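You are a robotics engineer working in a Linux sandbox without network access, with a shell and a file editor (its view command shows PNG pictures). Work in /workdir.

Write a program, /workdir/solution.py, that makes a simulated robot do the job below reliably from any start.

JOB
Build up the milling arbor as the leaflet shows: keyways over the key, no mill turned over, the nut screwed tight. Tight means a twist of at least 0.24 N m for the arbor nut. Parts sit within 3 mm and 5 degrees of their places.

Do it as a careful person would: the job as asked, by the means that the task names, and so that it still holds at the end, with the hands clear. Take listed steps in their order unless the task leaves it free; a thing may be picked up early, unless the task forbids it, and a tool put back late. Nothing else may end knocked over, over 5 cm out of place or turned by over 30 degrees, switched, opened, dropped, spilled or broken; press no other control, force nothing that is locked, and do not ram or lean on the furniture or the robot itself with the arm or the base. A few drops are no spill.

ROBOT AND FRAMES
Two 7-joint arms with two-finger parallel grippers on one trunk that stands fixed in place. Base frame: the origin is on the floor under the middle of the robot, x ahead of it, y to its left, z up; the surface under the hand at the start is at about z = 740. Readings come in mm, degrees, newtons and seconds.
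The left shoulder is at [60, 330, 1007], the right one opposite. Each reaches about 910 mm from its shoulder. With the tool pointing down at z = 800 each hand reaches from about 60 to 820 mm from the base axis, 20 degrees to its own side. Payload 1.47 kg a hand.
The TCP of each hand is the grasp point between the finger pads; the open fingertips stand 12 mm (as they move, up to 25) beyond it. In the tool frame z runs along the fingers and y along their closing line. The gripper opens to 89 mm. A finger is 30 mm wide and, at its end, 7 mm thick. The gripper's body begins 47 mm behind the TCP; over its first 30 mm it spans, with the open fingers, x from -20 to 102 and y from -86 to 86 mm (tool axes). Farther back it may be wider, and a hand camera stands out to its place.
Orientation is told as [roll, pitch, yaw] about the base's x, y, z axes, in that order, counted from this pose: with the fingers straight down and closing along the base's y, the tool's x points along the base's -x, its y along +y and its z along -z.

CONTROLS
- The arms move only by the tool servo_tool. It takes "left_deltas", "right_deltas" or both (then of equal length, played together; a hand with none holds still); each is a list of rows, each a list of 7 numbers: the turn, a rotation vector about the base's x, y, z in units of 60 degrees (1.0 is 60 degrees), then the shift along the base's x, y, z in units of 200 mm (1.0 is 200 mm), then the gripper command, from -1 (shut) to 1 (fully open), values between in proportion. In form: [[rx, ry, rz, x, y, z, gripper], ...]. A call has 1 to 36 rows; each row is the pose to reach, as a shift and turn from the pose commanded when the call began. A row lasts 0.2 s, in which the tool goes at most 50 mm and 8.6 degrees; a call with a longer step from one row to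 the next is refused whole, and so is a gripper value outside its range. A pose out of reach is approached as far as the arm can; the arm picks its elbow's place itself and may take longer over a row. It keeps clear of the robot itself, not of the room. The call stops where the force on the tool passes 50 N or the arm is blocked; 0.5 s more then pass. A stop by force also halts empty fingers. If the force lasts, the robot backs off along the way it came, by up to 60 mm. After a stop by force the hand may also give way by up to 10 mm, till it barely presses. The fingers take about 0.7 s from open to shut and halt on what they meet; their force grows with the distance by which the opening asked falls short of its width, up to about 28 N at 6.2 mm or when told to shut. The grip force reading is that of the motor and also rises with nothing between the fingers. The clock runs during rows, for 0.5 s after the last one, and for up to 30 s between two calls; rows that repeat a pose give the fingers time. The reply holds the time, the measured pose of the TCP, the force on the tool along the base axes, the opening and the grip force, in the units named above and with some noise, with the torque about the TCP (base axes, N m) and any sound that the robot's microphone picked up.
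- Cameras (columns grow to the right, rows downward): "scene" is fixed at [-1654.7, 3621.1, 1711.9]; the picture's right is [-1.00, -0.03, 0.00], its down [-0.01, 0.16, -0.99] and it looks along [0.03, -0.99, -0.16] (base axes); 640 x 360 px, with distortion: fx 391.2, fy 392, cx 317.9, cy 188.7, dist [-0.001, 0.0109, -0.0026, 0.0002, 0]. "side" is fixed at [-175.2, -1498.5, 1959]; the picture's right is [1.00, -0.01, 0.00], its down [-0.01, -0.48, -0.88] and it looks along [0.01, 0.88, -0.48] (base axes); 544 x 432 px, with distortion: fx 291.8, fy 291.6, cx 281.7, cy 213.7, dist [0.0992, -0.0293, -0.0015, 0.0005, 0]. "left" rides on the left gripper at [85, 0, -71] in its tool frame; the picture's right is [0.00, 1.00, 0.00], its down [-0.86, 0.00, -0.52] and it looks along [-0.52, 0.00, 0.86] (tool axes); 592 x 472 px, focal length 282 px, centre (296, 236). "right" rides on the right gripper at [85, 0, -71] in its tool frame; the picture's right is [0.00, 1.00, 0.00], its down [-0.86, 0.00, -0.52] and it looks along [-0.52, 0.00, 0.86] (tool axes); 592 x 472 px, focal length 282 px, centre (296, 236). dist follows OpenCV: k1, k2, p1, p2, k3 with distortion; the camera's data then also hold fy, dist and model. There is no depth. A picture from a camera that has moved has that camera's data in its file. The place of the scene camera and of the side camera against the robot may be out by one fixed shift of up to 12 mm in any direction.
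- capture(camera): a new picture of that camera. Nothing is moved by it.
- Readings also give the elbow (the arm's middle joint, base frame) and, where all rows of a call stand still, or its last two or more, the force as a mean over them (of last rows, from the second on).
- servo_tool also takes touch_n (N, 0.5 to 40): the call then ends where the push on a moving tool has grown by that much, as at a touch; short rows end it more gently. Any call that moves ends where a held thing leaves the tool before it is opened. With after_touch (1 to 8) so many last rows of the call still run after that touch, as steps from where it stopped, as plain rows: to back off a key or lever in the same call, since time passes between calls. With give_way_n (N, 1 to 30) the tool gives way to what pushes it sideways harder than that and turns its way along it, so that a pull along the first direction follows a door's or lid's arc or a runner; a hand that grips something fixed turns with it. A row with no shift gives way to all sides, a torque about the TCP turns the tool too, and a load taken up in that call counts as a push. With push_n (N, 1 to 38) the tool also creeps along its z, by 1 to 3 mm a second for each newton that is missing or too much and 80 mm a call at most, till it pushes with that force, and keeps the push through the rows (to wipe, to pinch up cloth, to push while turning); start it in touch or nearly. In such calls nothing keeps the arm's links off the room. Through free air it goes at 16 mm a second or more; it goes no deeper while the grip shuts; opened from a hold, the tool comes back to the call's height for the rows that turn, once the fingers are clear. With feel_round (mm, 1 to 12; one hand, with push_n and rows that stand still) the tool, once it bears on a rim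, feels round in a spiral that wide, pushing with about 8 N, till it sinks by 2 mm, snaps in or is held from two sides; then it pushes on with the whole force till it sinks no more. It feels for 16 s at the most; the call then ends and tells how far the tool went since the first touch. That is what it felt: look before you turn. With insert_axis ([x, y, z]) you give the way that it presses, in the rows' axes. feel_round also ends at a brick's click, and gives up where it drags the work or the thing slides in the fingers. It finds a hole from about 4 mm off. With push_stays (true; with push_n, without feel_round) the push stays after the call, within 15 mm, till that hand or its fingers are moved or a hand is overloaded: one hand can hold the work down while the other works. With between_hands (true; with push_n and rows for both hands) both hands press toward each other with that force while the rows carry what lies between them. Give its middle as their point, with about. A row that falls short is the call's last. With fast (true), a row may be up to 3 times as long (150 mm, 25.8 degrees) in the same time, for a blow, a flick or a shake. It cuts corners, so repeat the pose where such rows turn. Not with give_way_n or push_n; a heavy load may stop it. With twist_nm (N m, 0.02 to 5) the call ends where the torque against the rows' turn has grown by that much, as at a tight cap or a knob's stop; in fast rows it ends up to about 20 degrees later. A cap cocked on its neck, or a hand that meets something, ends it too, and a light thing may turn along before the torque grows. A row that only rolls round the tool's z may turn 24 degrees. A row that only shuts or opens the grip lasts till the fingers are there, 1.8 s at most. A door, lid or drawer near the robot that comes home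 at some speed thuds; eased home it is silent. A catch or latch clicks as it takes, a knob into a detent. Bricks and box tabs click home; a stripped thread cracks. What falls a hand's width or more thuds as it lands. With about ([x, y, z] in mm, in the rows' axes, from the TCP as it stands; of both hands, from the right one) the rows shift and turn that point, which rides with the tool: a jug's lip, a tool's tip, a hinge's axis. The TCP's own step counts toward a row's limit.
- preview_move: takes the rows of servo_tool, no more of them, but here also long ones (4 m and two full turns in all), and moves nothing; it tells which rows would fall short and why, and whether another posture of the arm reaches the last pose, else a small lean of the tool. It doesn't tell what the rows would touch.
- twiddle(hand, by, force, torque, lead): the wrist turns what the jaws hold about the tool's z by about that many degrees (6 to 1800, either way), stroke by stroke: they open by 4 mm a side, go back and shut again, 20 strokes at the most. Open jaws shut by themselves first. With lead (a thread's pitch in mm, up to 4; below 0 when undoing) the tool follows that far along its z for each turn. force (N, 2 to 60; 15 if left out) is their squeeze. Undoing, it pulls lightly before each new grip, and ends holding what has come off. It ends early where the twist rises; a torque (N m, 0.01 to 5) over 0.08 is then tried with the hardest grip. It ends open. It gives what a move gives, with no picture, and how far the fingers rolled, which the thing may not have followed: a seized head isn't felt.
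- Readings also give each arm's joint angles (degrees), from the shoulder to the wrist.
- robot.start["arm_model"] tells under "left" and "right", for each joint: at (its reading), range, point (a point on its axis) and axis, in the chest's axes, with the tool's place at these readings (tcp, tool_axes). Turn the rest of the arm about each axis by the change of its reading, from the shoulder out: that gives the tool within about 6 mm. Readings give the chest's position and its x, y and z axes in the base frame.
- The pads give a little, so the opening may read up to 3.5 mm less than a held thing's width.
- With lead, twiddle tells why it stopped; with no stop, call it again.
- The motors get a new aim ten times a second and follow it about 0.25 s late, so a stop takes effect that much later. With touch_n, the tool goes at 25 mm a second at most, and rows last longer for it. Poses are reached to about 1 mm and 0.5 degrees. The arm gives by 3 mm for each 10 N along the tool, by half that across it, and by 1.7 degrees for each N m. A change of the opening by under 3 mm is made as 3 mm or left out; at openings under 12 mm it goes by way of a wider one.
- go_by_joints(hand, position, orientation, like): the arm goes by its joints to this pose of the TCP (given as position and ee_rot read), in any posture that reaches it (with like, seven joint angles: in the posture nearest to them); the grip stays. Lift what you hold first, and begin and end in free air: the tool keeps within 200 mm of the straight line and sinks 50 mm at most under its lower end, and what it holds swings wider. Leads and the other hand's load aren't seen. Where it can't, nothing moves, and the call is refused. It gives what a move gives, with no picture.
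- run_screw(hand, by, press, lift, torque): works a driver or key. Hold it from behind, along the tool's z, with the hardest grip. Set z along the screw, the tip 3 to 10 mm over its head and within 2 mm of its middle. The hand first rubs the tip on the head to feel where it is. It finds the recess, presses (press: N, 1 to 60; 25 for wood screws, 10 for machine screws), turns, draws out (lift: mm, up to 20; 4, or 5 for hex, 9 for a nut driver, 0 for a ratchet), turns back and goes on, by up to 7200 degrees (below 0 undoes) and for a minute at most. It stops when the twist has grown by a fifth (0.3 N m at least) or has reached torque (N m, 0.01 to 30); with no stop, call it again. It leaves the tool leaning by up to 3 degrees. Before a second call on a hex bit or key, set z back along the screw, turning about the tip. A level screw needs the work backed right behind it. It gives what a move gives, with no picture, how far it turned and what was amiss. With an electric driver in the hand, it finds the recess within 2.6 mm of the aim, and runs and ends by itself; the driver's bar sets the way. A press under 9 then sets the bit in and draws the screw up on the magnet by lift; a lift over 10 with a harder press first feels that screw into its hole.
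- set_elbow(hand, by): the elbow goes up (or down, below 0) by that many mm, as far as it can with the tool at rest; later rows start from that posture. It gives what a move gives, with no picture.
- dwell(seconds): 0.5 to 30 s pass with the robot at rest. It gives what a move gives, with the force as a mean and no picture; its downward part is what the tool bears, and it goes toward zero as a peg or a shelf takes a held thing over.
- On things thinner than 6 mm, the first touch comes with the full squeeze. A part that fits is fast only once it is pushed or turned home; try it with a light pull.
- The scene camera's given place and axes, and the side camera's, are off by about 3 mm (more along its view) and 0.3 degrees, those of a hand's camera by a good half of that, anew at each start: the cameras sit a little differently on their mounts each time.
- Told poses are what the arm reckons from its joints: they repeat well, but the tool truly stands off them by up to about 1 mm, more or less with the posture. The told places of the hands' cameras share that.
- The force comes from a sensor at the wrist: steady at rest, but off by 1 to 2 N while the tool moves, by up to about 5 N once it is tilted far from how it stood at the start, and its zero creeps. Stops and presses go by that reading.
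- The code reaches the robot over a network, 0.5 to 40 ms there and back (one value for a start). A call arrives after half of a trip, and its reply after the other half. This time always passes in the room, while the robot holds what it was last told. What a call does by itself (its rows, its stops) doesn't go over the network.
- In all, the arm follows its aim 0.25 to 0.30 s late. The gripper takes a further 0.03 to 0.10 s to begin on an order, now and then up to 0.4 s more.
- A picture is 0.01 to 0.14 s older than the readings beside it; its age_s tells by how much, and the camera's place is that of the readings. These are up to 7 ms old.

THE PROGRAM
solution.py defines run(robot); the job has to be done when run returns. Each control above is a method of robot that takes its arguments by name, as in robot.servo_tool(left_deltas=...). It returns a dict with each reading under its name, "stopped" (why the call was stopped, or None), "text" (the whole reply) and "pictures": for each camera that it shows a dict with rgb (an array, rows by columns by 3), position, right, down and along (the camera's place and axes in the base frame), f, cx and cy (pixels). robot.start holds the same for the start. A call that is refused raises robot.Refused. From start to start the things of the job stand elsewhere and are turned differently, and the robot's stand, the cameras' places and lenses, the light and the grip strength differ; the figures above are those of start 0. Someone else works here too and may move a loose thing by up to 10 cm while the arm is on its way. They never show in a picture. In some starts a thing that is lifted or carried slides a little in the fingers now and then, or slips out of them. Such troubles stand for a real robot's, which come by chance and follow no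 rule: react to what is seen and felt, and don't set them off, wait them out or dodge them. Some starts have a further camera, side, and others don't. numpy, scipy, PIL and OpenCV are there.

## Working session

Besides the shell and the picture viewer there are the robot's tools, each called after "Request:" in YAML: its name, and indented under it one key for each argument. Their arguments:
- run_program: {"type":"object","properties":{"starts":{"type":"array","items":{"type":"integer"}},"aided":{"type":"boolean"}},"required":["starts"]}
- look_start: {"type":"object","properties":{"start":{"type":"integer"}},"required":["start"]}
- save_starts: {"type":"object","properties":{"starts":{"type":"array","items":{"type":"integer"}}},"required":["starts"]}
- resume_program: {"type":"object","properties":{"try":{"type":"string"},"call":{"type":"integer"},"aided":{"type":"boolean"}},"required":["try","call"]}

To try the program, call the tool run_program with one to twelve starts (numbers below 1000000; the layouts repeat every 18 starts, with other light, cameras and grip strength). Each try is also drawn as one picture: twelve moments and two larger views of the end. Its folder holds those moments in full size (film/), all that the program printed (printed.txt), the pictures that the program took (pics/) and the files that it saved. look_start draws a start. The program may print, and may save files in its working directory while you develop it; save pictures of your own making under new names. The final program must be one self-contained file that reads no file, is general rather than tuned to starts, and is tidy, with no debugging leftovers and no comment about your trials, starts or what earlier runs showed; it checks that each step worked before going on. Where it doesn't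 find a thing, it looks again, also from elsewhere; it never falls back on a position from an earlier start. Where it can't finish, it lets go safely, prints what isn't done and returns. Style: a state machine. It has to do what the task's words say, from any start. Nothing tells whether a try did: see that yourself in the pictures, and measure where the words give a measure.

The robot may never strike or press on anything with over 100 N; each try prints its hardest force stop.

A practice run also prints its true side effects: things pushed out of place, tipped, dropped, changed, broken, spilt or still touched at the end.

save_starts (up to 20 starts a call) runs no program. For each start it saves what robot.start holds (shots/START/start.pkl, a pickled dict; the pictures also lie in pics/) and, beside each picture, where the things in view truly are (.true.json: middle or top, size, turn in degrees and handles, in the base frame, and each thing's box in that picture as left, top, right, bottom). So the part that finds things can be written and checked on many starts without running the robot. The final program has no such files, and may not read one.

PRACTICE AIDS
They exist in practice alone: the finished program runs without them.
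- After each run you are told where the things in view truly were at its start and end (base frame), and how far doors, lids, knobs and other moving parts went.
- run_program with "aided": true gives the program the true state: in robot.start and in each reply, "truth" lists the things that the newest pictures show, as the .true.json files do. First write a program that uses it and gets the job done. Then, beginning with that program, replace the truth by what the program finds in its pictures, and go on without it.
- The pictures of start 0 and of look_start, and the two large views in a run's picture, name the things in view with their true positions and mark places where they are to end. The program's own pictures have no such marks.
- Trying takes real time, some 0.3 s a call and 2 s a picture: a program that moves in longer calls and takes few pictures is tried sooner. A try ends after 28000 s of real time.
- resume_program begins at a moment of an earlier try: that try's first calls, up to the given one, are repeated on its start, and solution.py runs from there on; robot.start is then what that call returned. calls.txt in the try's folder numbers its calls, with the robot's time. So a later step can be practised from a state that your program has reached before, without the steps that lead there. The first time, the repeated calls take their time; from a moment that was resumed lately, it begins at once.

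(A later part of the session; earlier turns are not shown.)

View /workdir/dev/v_060.png

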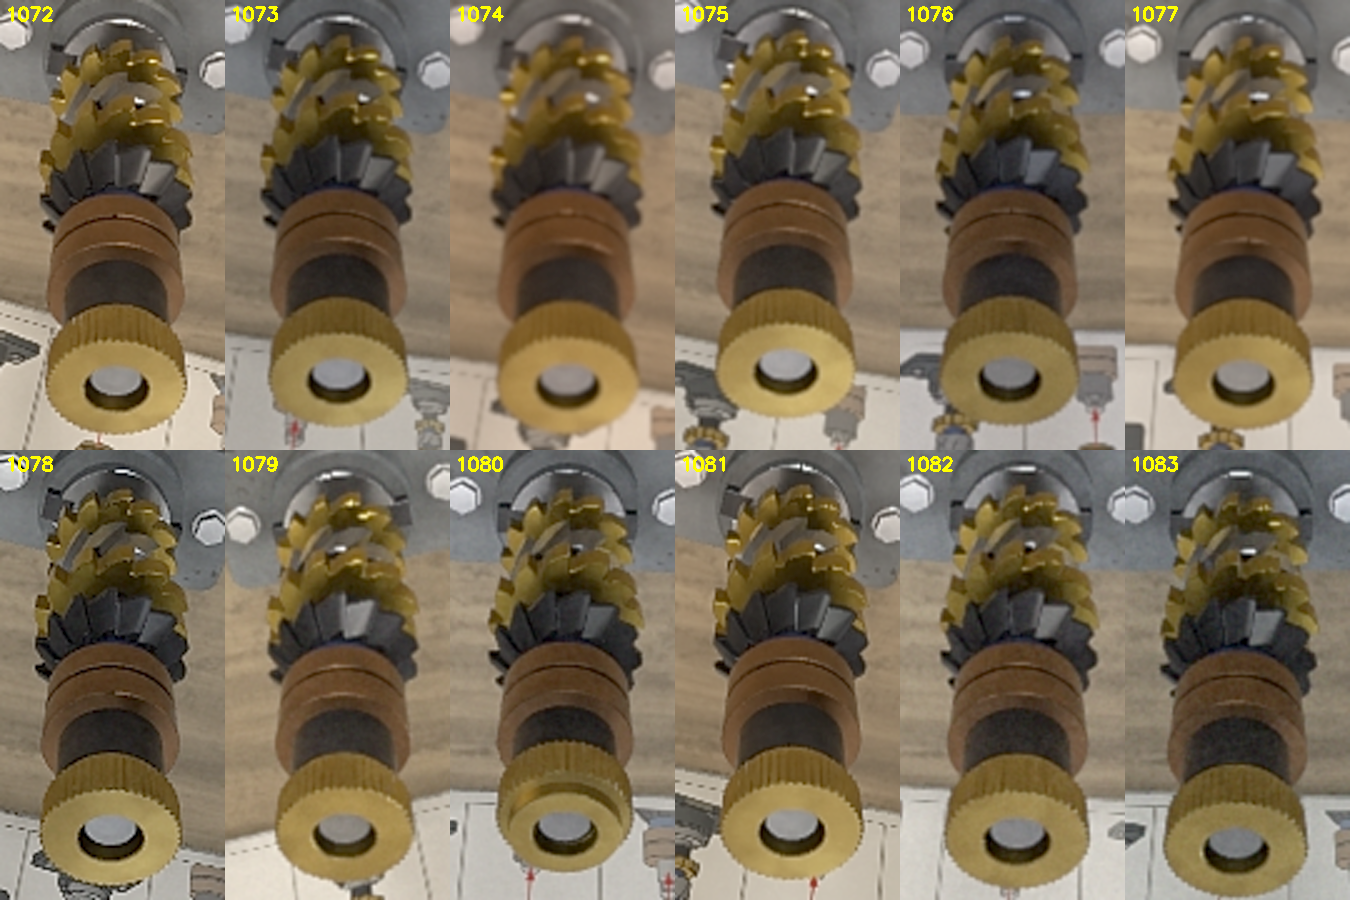

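View /workdir/dev/v_1080.png

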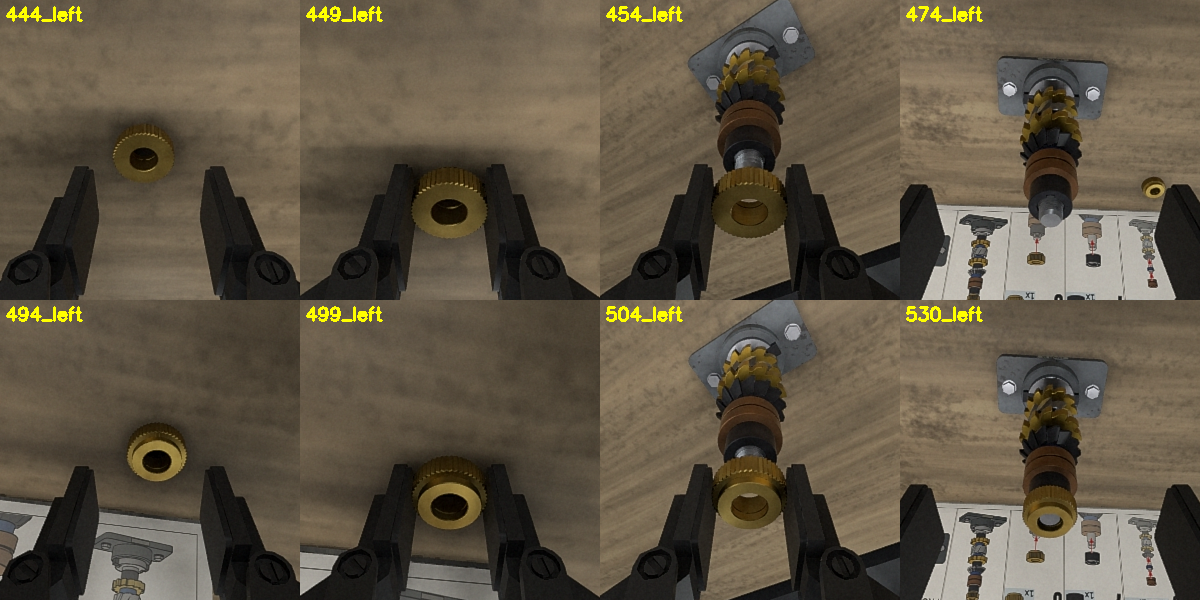

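```bash
cd /workdir; md5sum solution.py; wc -l dev/p*.py; cat dev/build.sh; cat runs/060_start1080/printed.txt; sed -n 380,520p runs/060_start1080/calls.txt | cut -c1-170
```

```text
a809f9f252a2501a1d4e9b8593a7b65f  solution.py
  112 dev/p1_head.py
  102 dev/p2a.py
  128 dev/p2b.py
  135 dev/p2c.py
   74 dev/p2d.py
   52 dev/p2e.py
  316 dev/p3_arm.py
  622 dev/p4_job.py
   10 dev/peek.py
   33 dev/probe.py
 1584 total
#!/bin/sh
cd /workdir/dev
cat p1_head.py p2a.py p2b.py p2c.py p2d.py p2e.py p3_arm.py p4_job.py > final.py
if [ "$1" = final ]; then cp final.py ../solution.py; else cat final.py shim.py $2 > ../solution.py; fi
python -m pyflakes final.py 2>/dev/null; python -m py_compile ../solution.py; wc -l final.py; awk 'length>120{print FILENAME": "FNR" long"}' final.py
arbor nut: it is not on the arbor
The arbor is built up and its nut is tightened with 0.30 N m.
380 702.0 s servo_tool
381 704.7 s servo_tool
382 706.5 s servo_tool
383 708.2 s servo_tool
384 709.6 s servo_tool
385 713.1 s servo_tool
386 713.1 s capture
387 716.5 s servo_tool
388 717.9 s servo_tool
389 717.9 s capture
390 719.3 s servo_tool
391 720.6 s servo_tool
392 722.8 s go_by_joints
393 725.2 s servo_tool
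394 725.2 s capture
395 726.4 s servo_tool
396 729.0 s servo_tool
397 730.1 s servo_tool
398 731.7 s servo_tool
399 731.7 s capture
400 733.3 s servo_tool
401 735.2 s servo_tool
402 737.4 s servo_tool
403 739.4 s servo_tool
404 739.4 s capture
405 740.5 s servo_tool
406 742.4 s servo_tool
407 762.9 s twiddle
408 764.2 s servo_tool
409 793.9 s twiddle
410 799.1 s servo_tool
411 810.9 s twiddle
412 812.1 s servo_tool
413 824.5 s twiddle
414 825.7 s servo_tool
415 839.6 s twiddle
416 841.4 s servo_tool
417 843.7 s twiddle
418 844.9 s servo_tool
419 846.4 s servo_tool
420 847.6 s servo_tool
421 852.5 s servo_tool
422 852.5 s capture
423 853.9 s servo_tool
424 855.4 s go_by_joints
425 855.4 s capture
426 856.6 s go_by_joints
427 856.6 s capture
428 858.0 s go_by_joints
429 858.0 s capture
430 860.6 s go_by_joints
431 862.1 s go_by_joints
432 862.1 s capture
433 864.2 s go_by_joints
434 864.2 s capture
435 865.5 s go_by_joints
436 865.6 s capture
437 869.1 s go_by_joints
438 872.0 s go_by_joints
439 874.8 s servo_tool
440 876.3 s servo_tool
441 876.3 s capture
442 877.6 s servo_tool
443 880.2 s servo_tool
444 881.3 s servo_tool
445 882.7 s servo_tool
446 882.7 s capture
447 884.3 s servo_tool
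448 889.1 s servo_tool
449 891.2 s servo_tool
450 893.2 s servo_tool
451 893.2 s capture
452 894.4 s servo_tool
453 896.7 s servo_tool
454 938.1 s twiddle
455 939.2 s servo_tool
456 993.8 s twiddle
457 994.9 s servo_tool
458 1048.5 s twiddle
459 1049.7 s servo_tool
460 1062.2 s twiddle
461 1063.8 s servo_tool
462 1078.3 s twiddle
463 1080.3 s servo_tool
464 1093.6 s twiddle
465 1095.0 s servo_tool
466 1108.3 s twiddle
467 1109.7 s servo_tool
468 1123.7 s twiddle
469 1125.1 s servo_tool
470 1126.2 s servo_tool
471 1127.4 s servo_tool
472 1132.3 s servo_tool
473 1132.3 s capture
474 1133.7 s servo_tool
475 1136.2 s go_by_joints
```

```bash
cd /workdir; cat dev/p4_job.py
```

```text
# ---------------------------------------------------------------- the job

SURVEY_ROUNDS = (   # x, y, z and yaw of the left hand; the right hand mirrors them
    ((560, 440, 1080, 90), (560, 250, 1080, 90), (560, 60, 1080, 90)),
    ((420, 560, 1080, 90), (400, 140, 1080, 60), (600, 340, 1060, 150), (600, 120, 1060, 30)),
)
TIP_SEARCH = ((0, 0), (2.5, 0), (-2.5, 0), (0, 2.5), (0, -2.5), (5, 0), (-5, 0))
CLEAR_Z = TIP + 42          # the TCP passes over the arbor at this height
DEEPEST_Z = TIP - 45        # below this the palm meets the arbor's tip
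MEETING = np.array([400.0, 0.0, TIP + 135])    # where one hand passes a part to the other
SEATED_TWIST = 0.06         # N m; the nut has met the stack
TIGHT_TWIST = 0.24
TIGHTENING = ((45, 0.16), (30, 0.20), (25, 0.25), (22, 0.30))   # greatest turn and twist of each stroke
NUT_DRAG = 2.7              # the parts above the key turn about this far with the nut
KEYWAY_SLACK = 1.5          # a keyway above the key that is farther from its aim is turned again


@dataclass
class Hold:
    """A part in the fingers, in the tool's frame."""
    centre: np.ndarray          # of its upper face
    keyway: float               # the keyway's bearing less the hand's yaw
    scale: float = 1.0          # its apparent size
    width: float = None         # between the fingers, if it is not held by its rim


class Job:
    VISITS = 14                 # to any one state for any one part

    def __init__(self, robot):
        self.link = Link(robot)
        self.arms = [Arm(self.link, "left"), Arm(self.link, "right")]
        self.arm = self.arms[0]             # the one at work
        self.builders = []                  # those that reach the arbor
        self.arbor = self.leaflet = None
        self.parts = []                     # on the bench
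        self.done = 0                       # parts on the arbor
        self.part = self.lie = self.way = self.hold = None
        self.failed = []                    # approaches to the next part
        self.twist = 0.0                    # the greatest that the nut has withstood

    def run(self):
        state, visits = self.survey, Counter()
        while state:
            visits[state, self.done] += 1
            if visits[state, self.done] > self.VISITS:
                state = self.give_up
            try:
                state = state()
            except Stuck as mishap:
                print(f"{self.kind.name}: {mishap}")
                state = self.recover

    # ---- what is known

    @property
    def kind(self):
        return LEAFLET_ORDER[self.done]

    @property
    def seat(self):
        return FIRST_SEAT + sum(kind.height for kind in LEAFLET_ORDER[:self.done])

    @property
    def keyed(self):
        """Whether the key itself sets the turn of the next part."""
        return self.seat < KEY_TOP - 4

    @property
    def keyway_goal(self):
        return self.arbor.key + (0 if self.keyed else NUT_DRAG)

    @property
    def axis(self):
        """The arbor as the working arm finds it."""
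        return Arbor(self.arm.arbor_xy, self.arbor.key)

    @property
    def top(self):
        """The middle of the held part's upper face."""
        return self.arm.position + self.arm.axes @ self.hold.centre

    @property
    def bottom(self):
        return self.top[2] - self.kind.height

    @property
    def gripping(self):
        return self.arm.grips(self.hold and self.hold.width or self.kind.diameter)

    @property
    def at_arbor(self):
        return self.arm.arbor_xy is not None and np.linalg.norm(self.arm.position[:2] - self.arm.arbor_xy) < 25

    def balls(self, but=None):
        return obstacles(self.arbor, self.leaflet, [part for part in self.parts if part is not but])

    def arbor_yaw(self, arm, keyway):
        """The yaw that puts a keyway, given from the hand's yaw, over the key."""
        return arm.outward(self.arbor.xy) + 180 if self.kind is NUT else self.keyway_goal - keyway

    def direct(self, way, keyway):
        """Whether a part that is taken this way can go on the arbor without a new grip."""
        if way.arm not in self.builders or way.lean:
            return False
        if keyway is None:
            return True
        return abs(way.arm.last_joint(self.arbor.xy, self.arbor_yaw(way.arm, keyway - way.yaw))) < Arm.ROLL_LIMIT

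    def ways_to(self, part):
        balls = self.balls(but=part)
        ways = [way for arm in self.builders for way in approaches(arm, part.xy, part.kind, [0], balls)
                if self.direct(way, part.keyway)]
        return ways or [way for arm in self.arms for way in approaches(arm, part.xy, part.kind, LEANS, balls)]

    def ways_over(self, xy, slack=0.0):
        """Approaches for a hand that stays above the plate and the loose parts, farther from the arbor if need be."""
        balls = self.balls()
        for extra in np.arange(0, slack + 1, 5):
            spot = xy + extra * heading(bearing(xy - self.arbor.xy))
            ways = [way for arm in self.arms
                    for way in approaches(arm, spot, self.kind, LEANS, balls[balls[:, 2] > PLATE_TOP + 5])]
            if ways:
                break
        return ways

    def aim(self, bottom):
        """The TCP's place and yaw for the held part to be on the arbor's axis, its lower face at this height."""
        yaw = self.arbor_yaw(self.arm, self.hold.keyway)
        return at(self.axis.xy, bottom + self.kind.height) - tool_axes(yaw) @ self.hold.centre, yaw

    # ---- moves that several states share

    def use(self, arm):
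        for other in self.arms:
            if other is not arm:
                other.park()
        self.arm = arm
        return arm

    def approach(self, way, opening, goal):
        """Bring an empty hand down to a goal near the bench."""
        arm = self.use(way.arm)
        arm.rise()
        top, *route = reversed([goal, *arm.way_up(goal, tool_axes(way.yaw, way.lean))])
        arm.travel(top, way.yaw, way.lean)
        arm.preset_jaws(opening)
        for point in route:
            arm.go(point, way.yaw, way.lean)
        return arm

    def poke(self, way, height, stroke, **options):
        """Come down with shut fingers to this height, or until they touch something, and make a stroke."""
        growth = fingertip(0) - fingertip(ready_opening(self.kind))
        arm = self.approach(way, 0, way.hover + HOVER * UP)
        arm.shift((height + growth - BENCH - 2 * HOVER) * UP, touch_n=3)
        arm.shift(at(stroke, 0), **options)
        arm.go(arm.position + HOVER * UP)

    def transport(self, low_routes, goal, yaw):
        """Take the held part to a goal, low over the bench if one of the routes is free."""
        arm, balls = self.arm, obstacles(self.arbor, self.leaflet, [])
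        lean = self.way.lean
        route = next((route for route in low_routes if passable(arm, route, yaw, balls)), None)
        if route is None:
            arm.rise()
            route = reversed([goal, *arm.way_up(goal, tool_axes(yaw, lean))])
        for point in route:
            arm.go(point, yaw, lean)
        if not self.gripping:
            raise Slipped(f"the {arm.name} hand lost its load")

    def lower(self, bottom, **options):
        """Lower the held part until its lower face is at this height. Tells whether it met nothing on the way."""
        return self.bottom <= bottom or self.arm.shift((bottom - self.bottom) * UP, **options)

    def ease(self, lift):
        """Lift the held part a little and give way to what pushes it aside."""
        self.arm.shift(at(self.arm.force / 3, lift))

    def let_go(self):
        self.hold = None
        self.arm.set_jaws(ready_opening(self.kind))

    def take_on_arbor(self, bottom, keyway=None):
        """Grip the part that is on the arbor with its lower face at this height."""
        arm, kind = self.arm, self.kind
        yaw = arm.outward(self.axis.xy) + 180
        grip_z = bottom + fingertip(kind.diameter) + 2.5
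        if grip_z < DEEPEST_Z:
            raise Stuck("it hangs on the shaft, below the fingers' reach")
        arm.preset_jaws(ready_opening(kind))
        arm.go(at(self.axis.xy, CLEAR_Z), yaw, 0)
        arm.shift((grip_z - arm.position[2]) * UP, touch_n=6)
        arm.set_jaws(0)
        if not self.gripping:
            raise Stuck("the fingers did not get it on the arbor")
        self.way = Approach(arm, yaw, 0.0, 0.0, arm.position)
        centre = np.array([0, 0, arm.position[2] - bottom - kind.height])
        self.hold = Hold(centre, (self.keyway_goal if keyway is None else keyway) - arm.yaw)

    def screw(self, by, twist, squeeze):
        """Turn the nut and bring the hand back on the axis. Tells the twist that stopped it, or 0."""
        yaw = self.arm.yaw
        reached = self.arm.twiddle(by, twist, squeeze)
        self.arm.go(at(self.axis.xy, self.arm.position[2]), yaw, 0)
        return reached

    # ---- states

    def survey(self):
        """Look over the bench, from more places if need be, for the arbor and the parts that are left."""
        charts, wanted = [], LEAFLET_ORDER[self.done:]
        for stations in SURVEY_ROUNDS:
            for arm in sorted(self.arms, key=lambda arm: arm.parked):
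                self.use(arm).rise()
                for x, y, z, yaw in stations:
                    arm.travel(np.array([x, arm.side * y, z], float), arm.side * yaw)
                    charts.append(Chart(arm.look()))
            self.leaflet = find_leaflet(charts) or self.leaflet
            if all(arm.arbor_xy is None for arm in self.arms):
                self.arbor = find_plate(charts, self.leaflet)
            if self.arbor:
                self.parts = find_parts(charts, self.arbor, self.leaflet, self.seat, wanted)
                if len(self.parts) == len(wanted):
                    break
        if not self.arbor:
            return self.survey
        if not any(part.kind is self.kind for part in self.parts):      # on the plate it hardly shows from afar
            self.parts += [Part(self.kind, self.arbor.xy + 48 * heading(self.arbor.key + side)) for side in (90, -90)]
        self.builders = [arm for arm in self.arms if arm.reaches(at(self.arbor.xy, CLEAR_Z), tool_axes(0))]
        return self.gauge if any(arm.arbor_xy is None for arm in self.builders) else self.choose

    def gauge(self):
        """Circle the arbor's tip with one hand to learn the axis, the key's side and the camera's error."""
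        arm = self.use(next(arm for arm in self.builders if arm.arbor_xy is None))
        xy = self.arbor.xy
        yaws = arm.outward(xy) + arm.side * np.array([45, 135, 225, 315])
        arm.set_jaws(arm.OPEN)
        arm.travel(arm.way_up(at(xy, CLEAR_Z), tool_axes(0))[-1], yaws[0])
        sights = [(arm.look(), arm.axes)]
        arm.go(at(xy, CLEAR_Z))
        for yaw in yaws:
            arm.go(at(xy, TIP + 18), yaw, 0)
            sights.append((arm.look(), arm.axes))
        arm.go(at(xy + 75 * heading(yaws[2]), TIP + 18), yaws[2], 0)
        sights.append((arm.look(), arm.axes))
        arm.go(at(arm.position, CLEAR_Z))
        xy, shift, plainness = gauge_tip(sights[1:], xy)
        for view, axes in sights:
            view.origin += axes @ shift
        views = [view for view, _ in sights]
        angle = square_up(views[0], Arbor(xy, self.arbor.key)).key
        darkness = {key: key_darkness(views[1:5], xy, key) for key in (angle, angle + 180)}
        if plainness < 0.45 or np.ptp(list(darkness.values())) < 0.15:
            raise Stuck("the arbor does not show plainly")
        arm.arbor_xy, arm.camera_shift = xy, shift
        self.arbor = Arbor(xy, max(darkness, key=darkness.get))
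        return self.gauge if any(arm.arbor_xy is None for arm in self.builders) else self.choose

    def choose(self):
        """Pick the next part and the way to come down on it."""
        def cost(option):
            part, way = option
            return (way.cost + 100 * (not self.direct(way, part.keyway)) + np.linalg.norm(part.xy - self.arbor.xy) / 100
                    + 150 * sum(way.resembles(failed, 35) for failed in self.failed))

        parts = [part for part in self.parts if part.kind is self.kind]
        options = ([(part, way) for part in parts for way in self.ways_to(part)]
                   or [(part, way) for part in parts for way in self.ways_over(part.xy, 25)])
        if not options:
            return self.survey
        self.part, self.way = min(options, key=cost)
        return self.inspect

    def inspect(self):
        """Hover over the part and see exactly where it and its keyway are."""
        way, part, kind = self.way, self.part, self.kind
        arm = self.approach(way, ready_opening(kind), way.hover)
        view = arm.look()
        floor = PLATE_TOP if in_box(part.xy - self.arbor.xy, self.arbor.key, PLATE_HALF) else BENCH
        face = find_face(view, kind, at(part.xy, floor + kind.height), 12)
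        if face.plainness < 0.8:
            self.lie = find_lie(view, UNDERSIDES[kind] if face.upside_down else kind, part.xy, floor, arm.opening)
            if floor == PLATE_TOP and self.lie.plainness < 0.48:    # the plate's own edges fit nearly this well
                return self.miss
            propped = room_at(self.lie.middle[:2], self.balls(but=part)) < kind.diameter / 2 + 8
            if self.lie.tilt > (15 if propped else 60) and self.lie.plainness > 0.33:
                print(f"{kind.name}: it does not lie flat")
                part.xy = self.lie.middle[:2]
                return self.lay_flat if self.lie.tilt > 60 else self.push_off
            face = find_face(view, kind, at(self.lie.middle, floor + kind.height), 12)
        blue = view.like(SHORT, at(face.xy, floor) + skin(kind, arm.yaw + 180)).mean() > 0.7
        if face.plainness < 0.55 or kind is (LONG if blue else SHORT):
            return self.miss
        part.xy, part.keyway, part.upside_down = face.xy, face.keyway, face.upside_down
        ways = self.ways_to(part)
        if not ways:
            print(f"{kind.name}: the fingers have no room beside it")
            return self.drag
        return self.grasp if any(way.resembles(other, 0) for other in ways) else self.choose

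    def miss(self):
        """Look anew for a part that is not there, and come from another side next time."""
        print(f"{self.kind.name}: it is not where it was seen")
        self.failed.append(self.way)
        return self.survey

    def lay_flat(self):
        """Grip a part that stands on its edge, to set it down with the hand leaning the other way.

        Where the fingers cannot take it by its rim, it is only moved into the open.
        """
        part, lie, kind, balls = self.part, self.lie, self.kind, self.balls(but=self.part)
        self.failed.append(self.way)
        ways = [way for arm in self.arms for way in approaches(arm, part.xy, kind, LEANS, balls)]
        if not ways:
            return self.drag
        by_rim = [way for way in ways if abs(way.lean) >= 16 and abs(wrap(2 * (way.yaw - lie.toward))) <= 12]
        way, depth = min(by_rim or ways, key=lambda way: way.cost), fingertip(kind.diameter) - 6
        goal = lie.middle - depth * tool_axes(way.yaw, way.lean)[:, 2]
        arm = self.approach(way, ready_opening(kind), goal + HOVER * UP)
        arm.shift(-HOVER * UP, touch_n=3)
        arm.set_jaws(0)
        if arm.opening < kind.height - 3:
            raise Stuck("the fingers did not get it")
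        self.parts = [other for other in self.parts if other is not part]
        tip = 44 * np.sign(way.lean) if by_rim and self.gripping else 0
        self.way = replace(way, lean=way.lean - tip)
        beyond = (half_height(kind, 90 - tip) - kind.height) / np.cos(np.radians(self.way.lean))
        self.hold = Hold(np.array([0, 0, depth + beyond]), 0.0, width=arm.opening)
        arm.go(arm.position + 25 * UP, way.yaw, way.lean, step=15)
        return self.ferry

    def push_off(self):
        """Push a part off what it leans on."""
        lie, kind, push = self.lie, self.kind, heading(self.lie.toward)
        self.failed.append(self.way)
        ways = self.ways_over(self.part.xy - (half_height(kind, 90 - lie.tilt) + 17) * push)
        if not ways:
            return self.drag
        height = lie.middle[2] + half_height(kind, lie.tilt) - 5
        self.poke(min(ways, key=lambda way: way.cost), height, (12 + 0.7 * kind.diameter) * push, touch_n=8)
        return self.survey

    def drag(self):
        """Press on a part that lies on the plate or close to something, and draw it into the open."""
        xy, balls = self.part.xy, self.balls(but=self.part)
        self.failed.append(self.way)
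        way = min(self.ways_over(xy, self.kind.diameter / 2 + 7), key=lambda way: way.cost, default=None)
        if way is None:
            raise Stuck("no hand gets at it")
        strokes = [stroke for stroke in 60 * heading(np.arange(0, 360, 20))
                   if way.arm.reaches(way.hover + at(stroke, 0), tool_axes(way.yaw, way.lean))]
        stroke = max(strokes, key=lambda stroke: room_at(xy + stroke / 3, balls) + room_at(xy + stroke, balls))
        self.poke(way, BENCH + self.kind.height - 3, stroke, push_n=4)
        return self.survey

    def grasp(self):
        """Feel for the bench beside the part, grip it low and see how it sits in the fingers."""
        arm, way, kind = self.arm, self.way, self.kind
        self.failed.append(way)
        point = grasp_point(self.part.xy, kind, way.yaw, way.lean)
        arm.go(point + 24 * UP, way.yaw, way.lean)
        for touch in (2, 3):
            arm.shift(point - 3 * UP - arm.position, touch_n=touch)
            if arm.position[2] < point[2] + 2.5:
                break
        else:
            raise Stuck("the fingers met something above the bench")
        growth = fingertip(kind.diameter) - fingertip(ready_opening(kind))
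        arm.shift((growth + (-1.0 if kind is ANGLE else 0.8)) * UP)   # the angle mill has only a low rim to hold
        arm.set_jaws(0)
        if not self.gripping:
            raise Stuck("the fingers did not get it")
        top = at(self.part.xy, BENCH + kind.height)
        face = find_face(arm.look(), kind, top, 6)
        centre = (at(face.xy, top[2]) - arm.position) @ arm.axes
        differs = wrap(self.part.keyway - face.keyway)      # a mill may turn as its teeth settle on the fingers
        agrees = face.upside_down == self.part.upside_down and (kind.teeth or abs(differs) < 15)
        if face.plainness < 0.5 or abs(centre[1]) > 6 or not agrees:
            raise Stuck("it does not show plainly in the fingers")
        self.failed.pop()
        self.parts = [part for part in self.parts if part is not self.part]
        keyway = face.keyway + (differs / 2 if abs(differs) < 10 else 0)
        self.hold = Hold(centre * [1, 0, 1], keyway - arm.yaw, face.scale)
        arm.go(arm.position + HOVER * UP, way.yaw, way.lean, step=15)
        if face.upside_down and not way.lean:
            return self.turn_over
        return self.carry if self.direct(way, keyway) else self.ferry

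    def turn_over(self):
        """Pass a mill that lay upside down to the other hand, which takes it from the far side."""
        giver, kind = self.arm, self.kind
        taker = next(arm for arm in self.arms if arm is not giver)
        depth = fingertip(kind.diameter) - (2.0 if kind is ANGLE else -1.0)
        giver.park()
        try:
            giver.point_across(MEETING, -45)
            goal = self.top + depth * giver.axes[:, 2]
            taker.set_jaws(ready_opening(kind))
            taker.point_across(goal + 50 * giver.axes[:, 2], 45)
            taker.shift(goal - taker.position, touch_n=5)
            taker.set_jaws(0)
            if taker.grips(kind.diameter):
                self.arm, self.hold = taker, Hold(np.array([0, 0, depth - kind.height]), 0.0)
        finally:
            empty = taker if self.arm is giver else giver
            empty.set_jaws(ready_opening(kind))
            empty.shift(-70 * empty.axes[:, 2], step=20)
            self.use(self.arm).park()
        return self.ferry

    def ferry(self):
        """Set the held part down on a free spot, from where it can be gripped anew for the arbor."""
        arm, kind, balls = self.arm, self.kind, self.balls()
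        spots = np.array([[x, y] for x in np.arange(380.0, 640, 30) for y in np.arange(-390.0, 400, 30)])
        for spot in sorted(spots, key=lambda spot: np.linalg.norm(spot - arm.position[:2])):
            room = room_at(spot, balls) - kind.diameter / 2
            far = all(np.linalg.norm(spot - other.shoulder[:2]) > 640 for other in self.builders)
            if room < 45 or far or any(np.linalg.norm(spot - way.hover[:2]) < 50 for way in self.failed):
                continue
            ways = list(approaches(arm, spot, kind, [self.way.lean], balls))
            if ways:
                break
        else:
            raise Stuck("there is no free spot on the bench")
        way = min(ways, key=lambda way: way.cost + abs(arm.turn_to(way.hover, way.yaw)) / 10)
        self.failed.append(way)
        self.transport([[way.hover]] if self.bottom < BENCH + 2 * HOVER else [], way.hover, way.yaw)
        self.lower(BENCH - 6, touch_n=3)
        if self.bottom > BENCH + max(7, kind.height - 2):       # more than it can have slid in the fingers
            raise Stuck("the spot on the bench is not free")
        self.failed.pop()
        self.parts.append(Part(kind, self.top[:2], arm.yaw + self.hold.keyway))
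        self.let_go()
        arm.go(way.hover)
        return self.choose

    def carry(self):
        """Bring the part over the arbor's tip and see whether it has slid in the fingers."""
        arm, hold = self.arm, self.hold
        over, yaw = self.aim(TIP + 10)
        here = arm.position
        spots = [here[:2], *(self.arbor.xy + radius * heading(angle)
                             for radius in (110, 140, 170) for angle in range(0, 360, 15))]

        def cost(spot):
            gap = min((np.linalg.norm(spot - part.xy) for part in self.parts), default=np.inf)
            return np.linalg.norm(spot - self.arbor.xy) + 0.4 * np.linalg.norm(spot - here[:2]) + 2 * max(70 - gap, 0)

        routes = [[at(spot, here[2]), at(spot, over[2] + 4)] for spot in sorted(spots, key=cost)]
        self.transport(routes, over, yaw)
        arm.go(over, yaw, 0)
        view, keyway = arm.look(), arm.yaw + hold.keyway
        face = settle_face(view, self.kind, self.top, keyway, hold.scale)
        slid = find_face(view, self.kind, self.top, 6, keyway, hold.scale)
        if slid.plainness > face.plainness + 0.15:      # the lower face, seen through the bore, fits about as well
            face = slid
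        along, across, _ = (at(face.xy, self.top[2]) - self.top) @ arm.axes
        if face.plainness < 0.4 or not -2.5 < along < 6 or abs(across) > 2:
            raise Stuck("it has shifted in the fingers")
        if along > 1.7:     # the slanting camera shows a slide down the fingers as a shift toward it
            hold.centre[2] += along
        return self.start_nut if self.kind is NUT else self.find_tip

    def find_tip(self):
        """Feel for the place where the bore takes the arbor's tip."""
        centre = self.hold.centre
        for offset in TIP_SEARCH:
            self.hold.centre = centre + [*offset, 0]
            self.arm.go(*self.aim(TIP + 6), 0)
            self.lower(TIP - 9, touch_n=4)
            if self.bottom < TIP - 5:
                return self.pass_shoulder
            self.arm.shift(6 * UP)
        raise Stuck("it does not go over the arbor's tip")

    def pass_shoulder(self):
        """Coax the part from the thread onto the wider shaft."""
        for _ in range(6):
            self.lower(SHOULDER - 9, step=1.5, touch_n=11)
            if self.bottom < SHOULDER - 6:
                return self.thread
            self.ease(0.7)
        raise Stuck("it does not pass the shaft's shoulder")

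    def thread(self):
        """Lower the part until it lies on the stack or the key has it, and let go."""
        arm = self.arm
        goal = max(self.seat - 4, self.bottom - (arm.position[2] - DEEPEST_Z))
        twists = iter([4, -8, 12, -16, 20, -24])
        for _ in range(8):
            if self.keyed:
                self.lower(KEY_TOP + 6, touch_n=11)
                self.lower(goal, step=1.2, touch_n=6)
            else:
                self.lower(goal, touch_n=11)
            if self.bottom < max(goal, self.seat) + 4:
                self.let_go()
                arm.go(at(arm.position, CLEAR_Z))
                return self.check
            if abs(self.bottom - KEY_TOP) < 6:
                self.ease(5)
                arm.shift(np.zeros(3), turn=next(twists, 0))
            else:
                self.ease(0.7)
        raise Stuck("it does not go down the arbor")

    def check(self):
        """See from aside whether the part is on its seat."""
        arm, axis = self.arm, self.axis
        yaw = arm.outward(axis.xy) + arm.side * 35
        arm.preset_jaws(arm.OPEN)
        arm.go(at(axis.xy - 40 * heading(yaw), CLEAR_Z), yaw, 0)
        gap = gap_on_arbor(arm.look(), self.kind, axis, self.seat)
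        if gap is None:
            print(f"{self.kind.name}: it is not on the arbor")
            return self.survey
        if self.kind is NUT:
            if gap < 3 and self.twist > TIGHT_TWIST:
                return self.finish
            self.take_on_arbor(self.seat + gap)
            return self.run_down
        if gap >= 4:
            self.take_on_arbor(self.seat + gap)
            raise Stuck("it has not reached its seat")
        return self.advance if self.keyed else self.align

    def align(self):
        """See from above whether a keyway that the key does not reach is in line with it; if not, turn it."""
        arm, axis = self.arm, self.axis
        yaw = max(axis.key + np.array([-90, 90]), key=lambda yaw: heading(yaw) @ (arm.shoulder[:2] - axis.xy))
        place = axis.xy + 15 * heading(axis.key) + 85 * heading(yaw)
        arm.go(at(place, CLEAR_Z), yaw, 0)
        arm.go(at(place, TIP - 20))
        keyway = keyway_on_arbor(arm.look(), self.kind, axis, self.seat + self.kind.height)
        arm.go(at(place, CLEAR_Z))
        amiss = self.keyway_goal - keyway
        if abs(amiss) < KEYWAY_SLACK:
            return self.advance
        self.take_on_arbor(self.seat, keyway)
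        if abs(amiss) > 6:
            return self.step_back
        arm.shift(3 * UP)
        arm.shift(np.zeros(3), turn=amiss)
        return self.thread

    def step_back(self):
        """Take off a part that has turned far and look again at the one below, which it may have dragged round."""
        self.arm.go(at(self.arm.position, CLEAR_Z), step=10)
        self.ferry()
        self.arm.rise()
        self.done -= 1
        return self.check

    def advance(self):
        self.done += 1
        self.failed = []
        return self.choose

    def start_nut(self):
        """Set the nut on the thread."""
        self.arm.go(*self.aim(TIP + 6), 0)
        self.arm.shift(-14 * UP, step=1.5, touch_n=4)
        if abs(self.bottom - TIP + 1) > 6:
            raise Stuck("it does not meet the thread")
        return self.run_down

    def run_down(self):
        """Turn the nut lightly until it meets the stack."""
        self.hold = None
        if any(self.screw(by, SEATED_TWIST, 15) for by in (540, 720, 720, 720, 720)):
            return self.tighten
        raise Stuck("it does not run down the thread")

    def tighten(self):
        """Tighten the nut in short strokes of rising twist, as long ones would drag the collars round."""
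        self.twist = max(self.screw(by, twist, 60) for by, twist in TIGHTENING)
        if self.twist <= TIGHT_TWIST:
            return self.run_down
        self.let_go()
        self.arm.go(at(self.arm.position, CLEAR_Z))
        return self.check

    def recover(self):
        """Get the hand free after a mishap and take up the job again from what is seen."""
        arm, at_arbor = self.arm, self.at_arbor
        if not (self.hold and self.gripping):
            self.hold = None
            arm.set_jaws(max(arm.opening, ready_opening(self.kind)))
        height = CLEAR_Z if at_arbor else BENCH + 25 + HOVER
        if arm.position[2] < height:
            arm.glide(at(arm.position, height), step=10)
        if self.hold:
            self.failed.append(self.way)
            return self.ferry
        return self.check if at_arbor else self.survey

    def finish(self):
        self.clear_hands()
        print(f"The arbor is built up and its nut is tightened with {self.twist:.2f} N m.")

    def give_up(self):
        try:
            if self.hold and self.recover() == self.ferry:
                self.ferry()
        except Stuck as mishap:
            print(mishap)
        self.clear_hands()
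        print("Not done:", ", ".join(kind.name for kind in LEAFLET_ORDER[self.done:]))

    def clear_hands(self):
        try:
            self.arm.park()
        except Stuck as mishap:
            print(mishap)


def run(robot):
    Job(robot).run()
```

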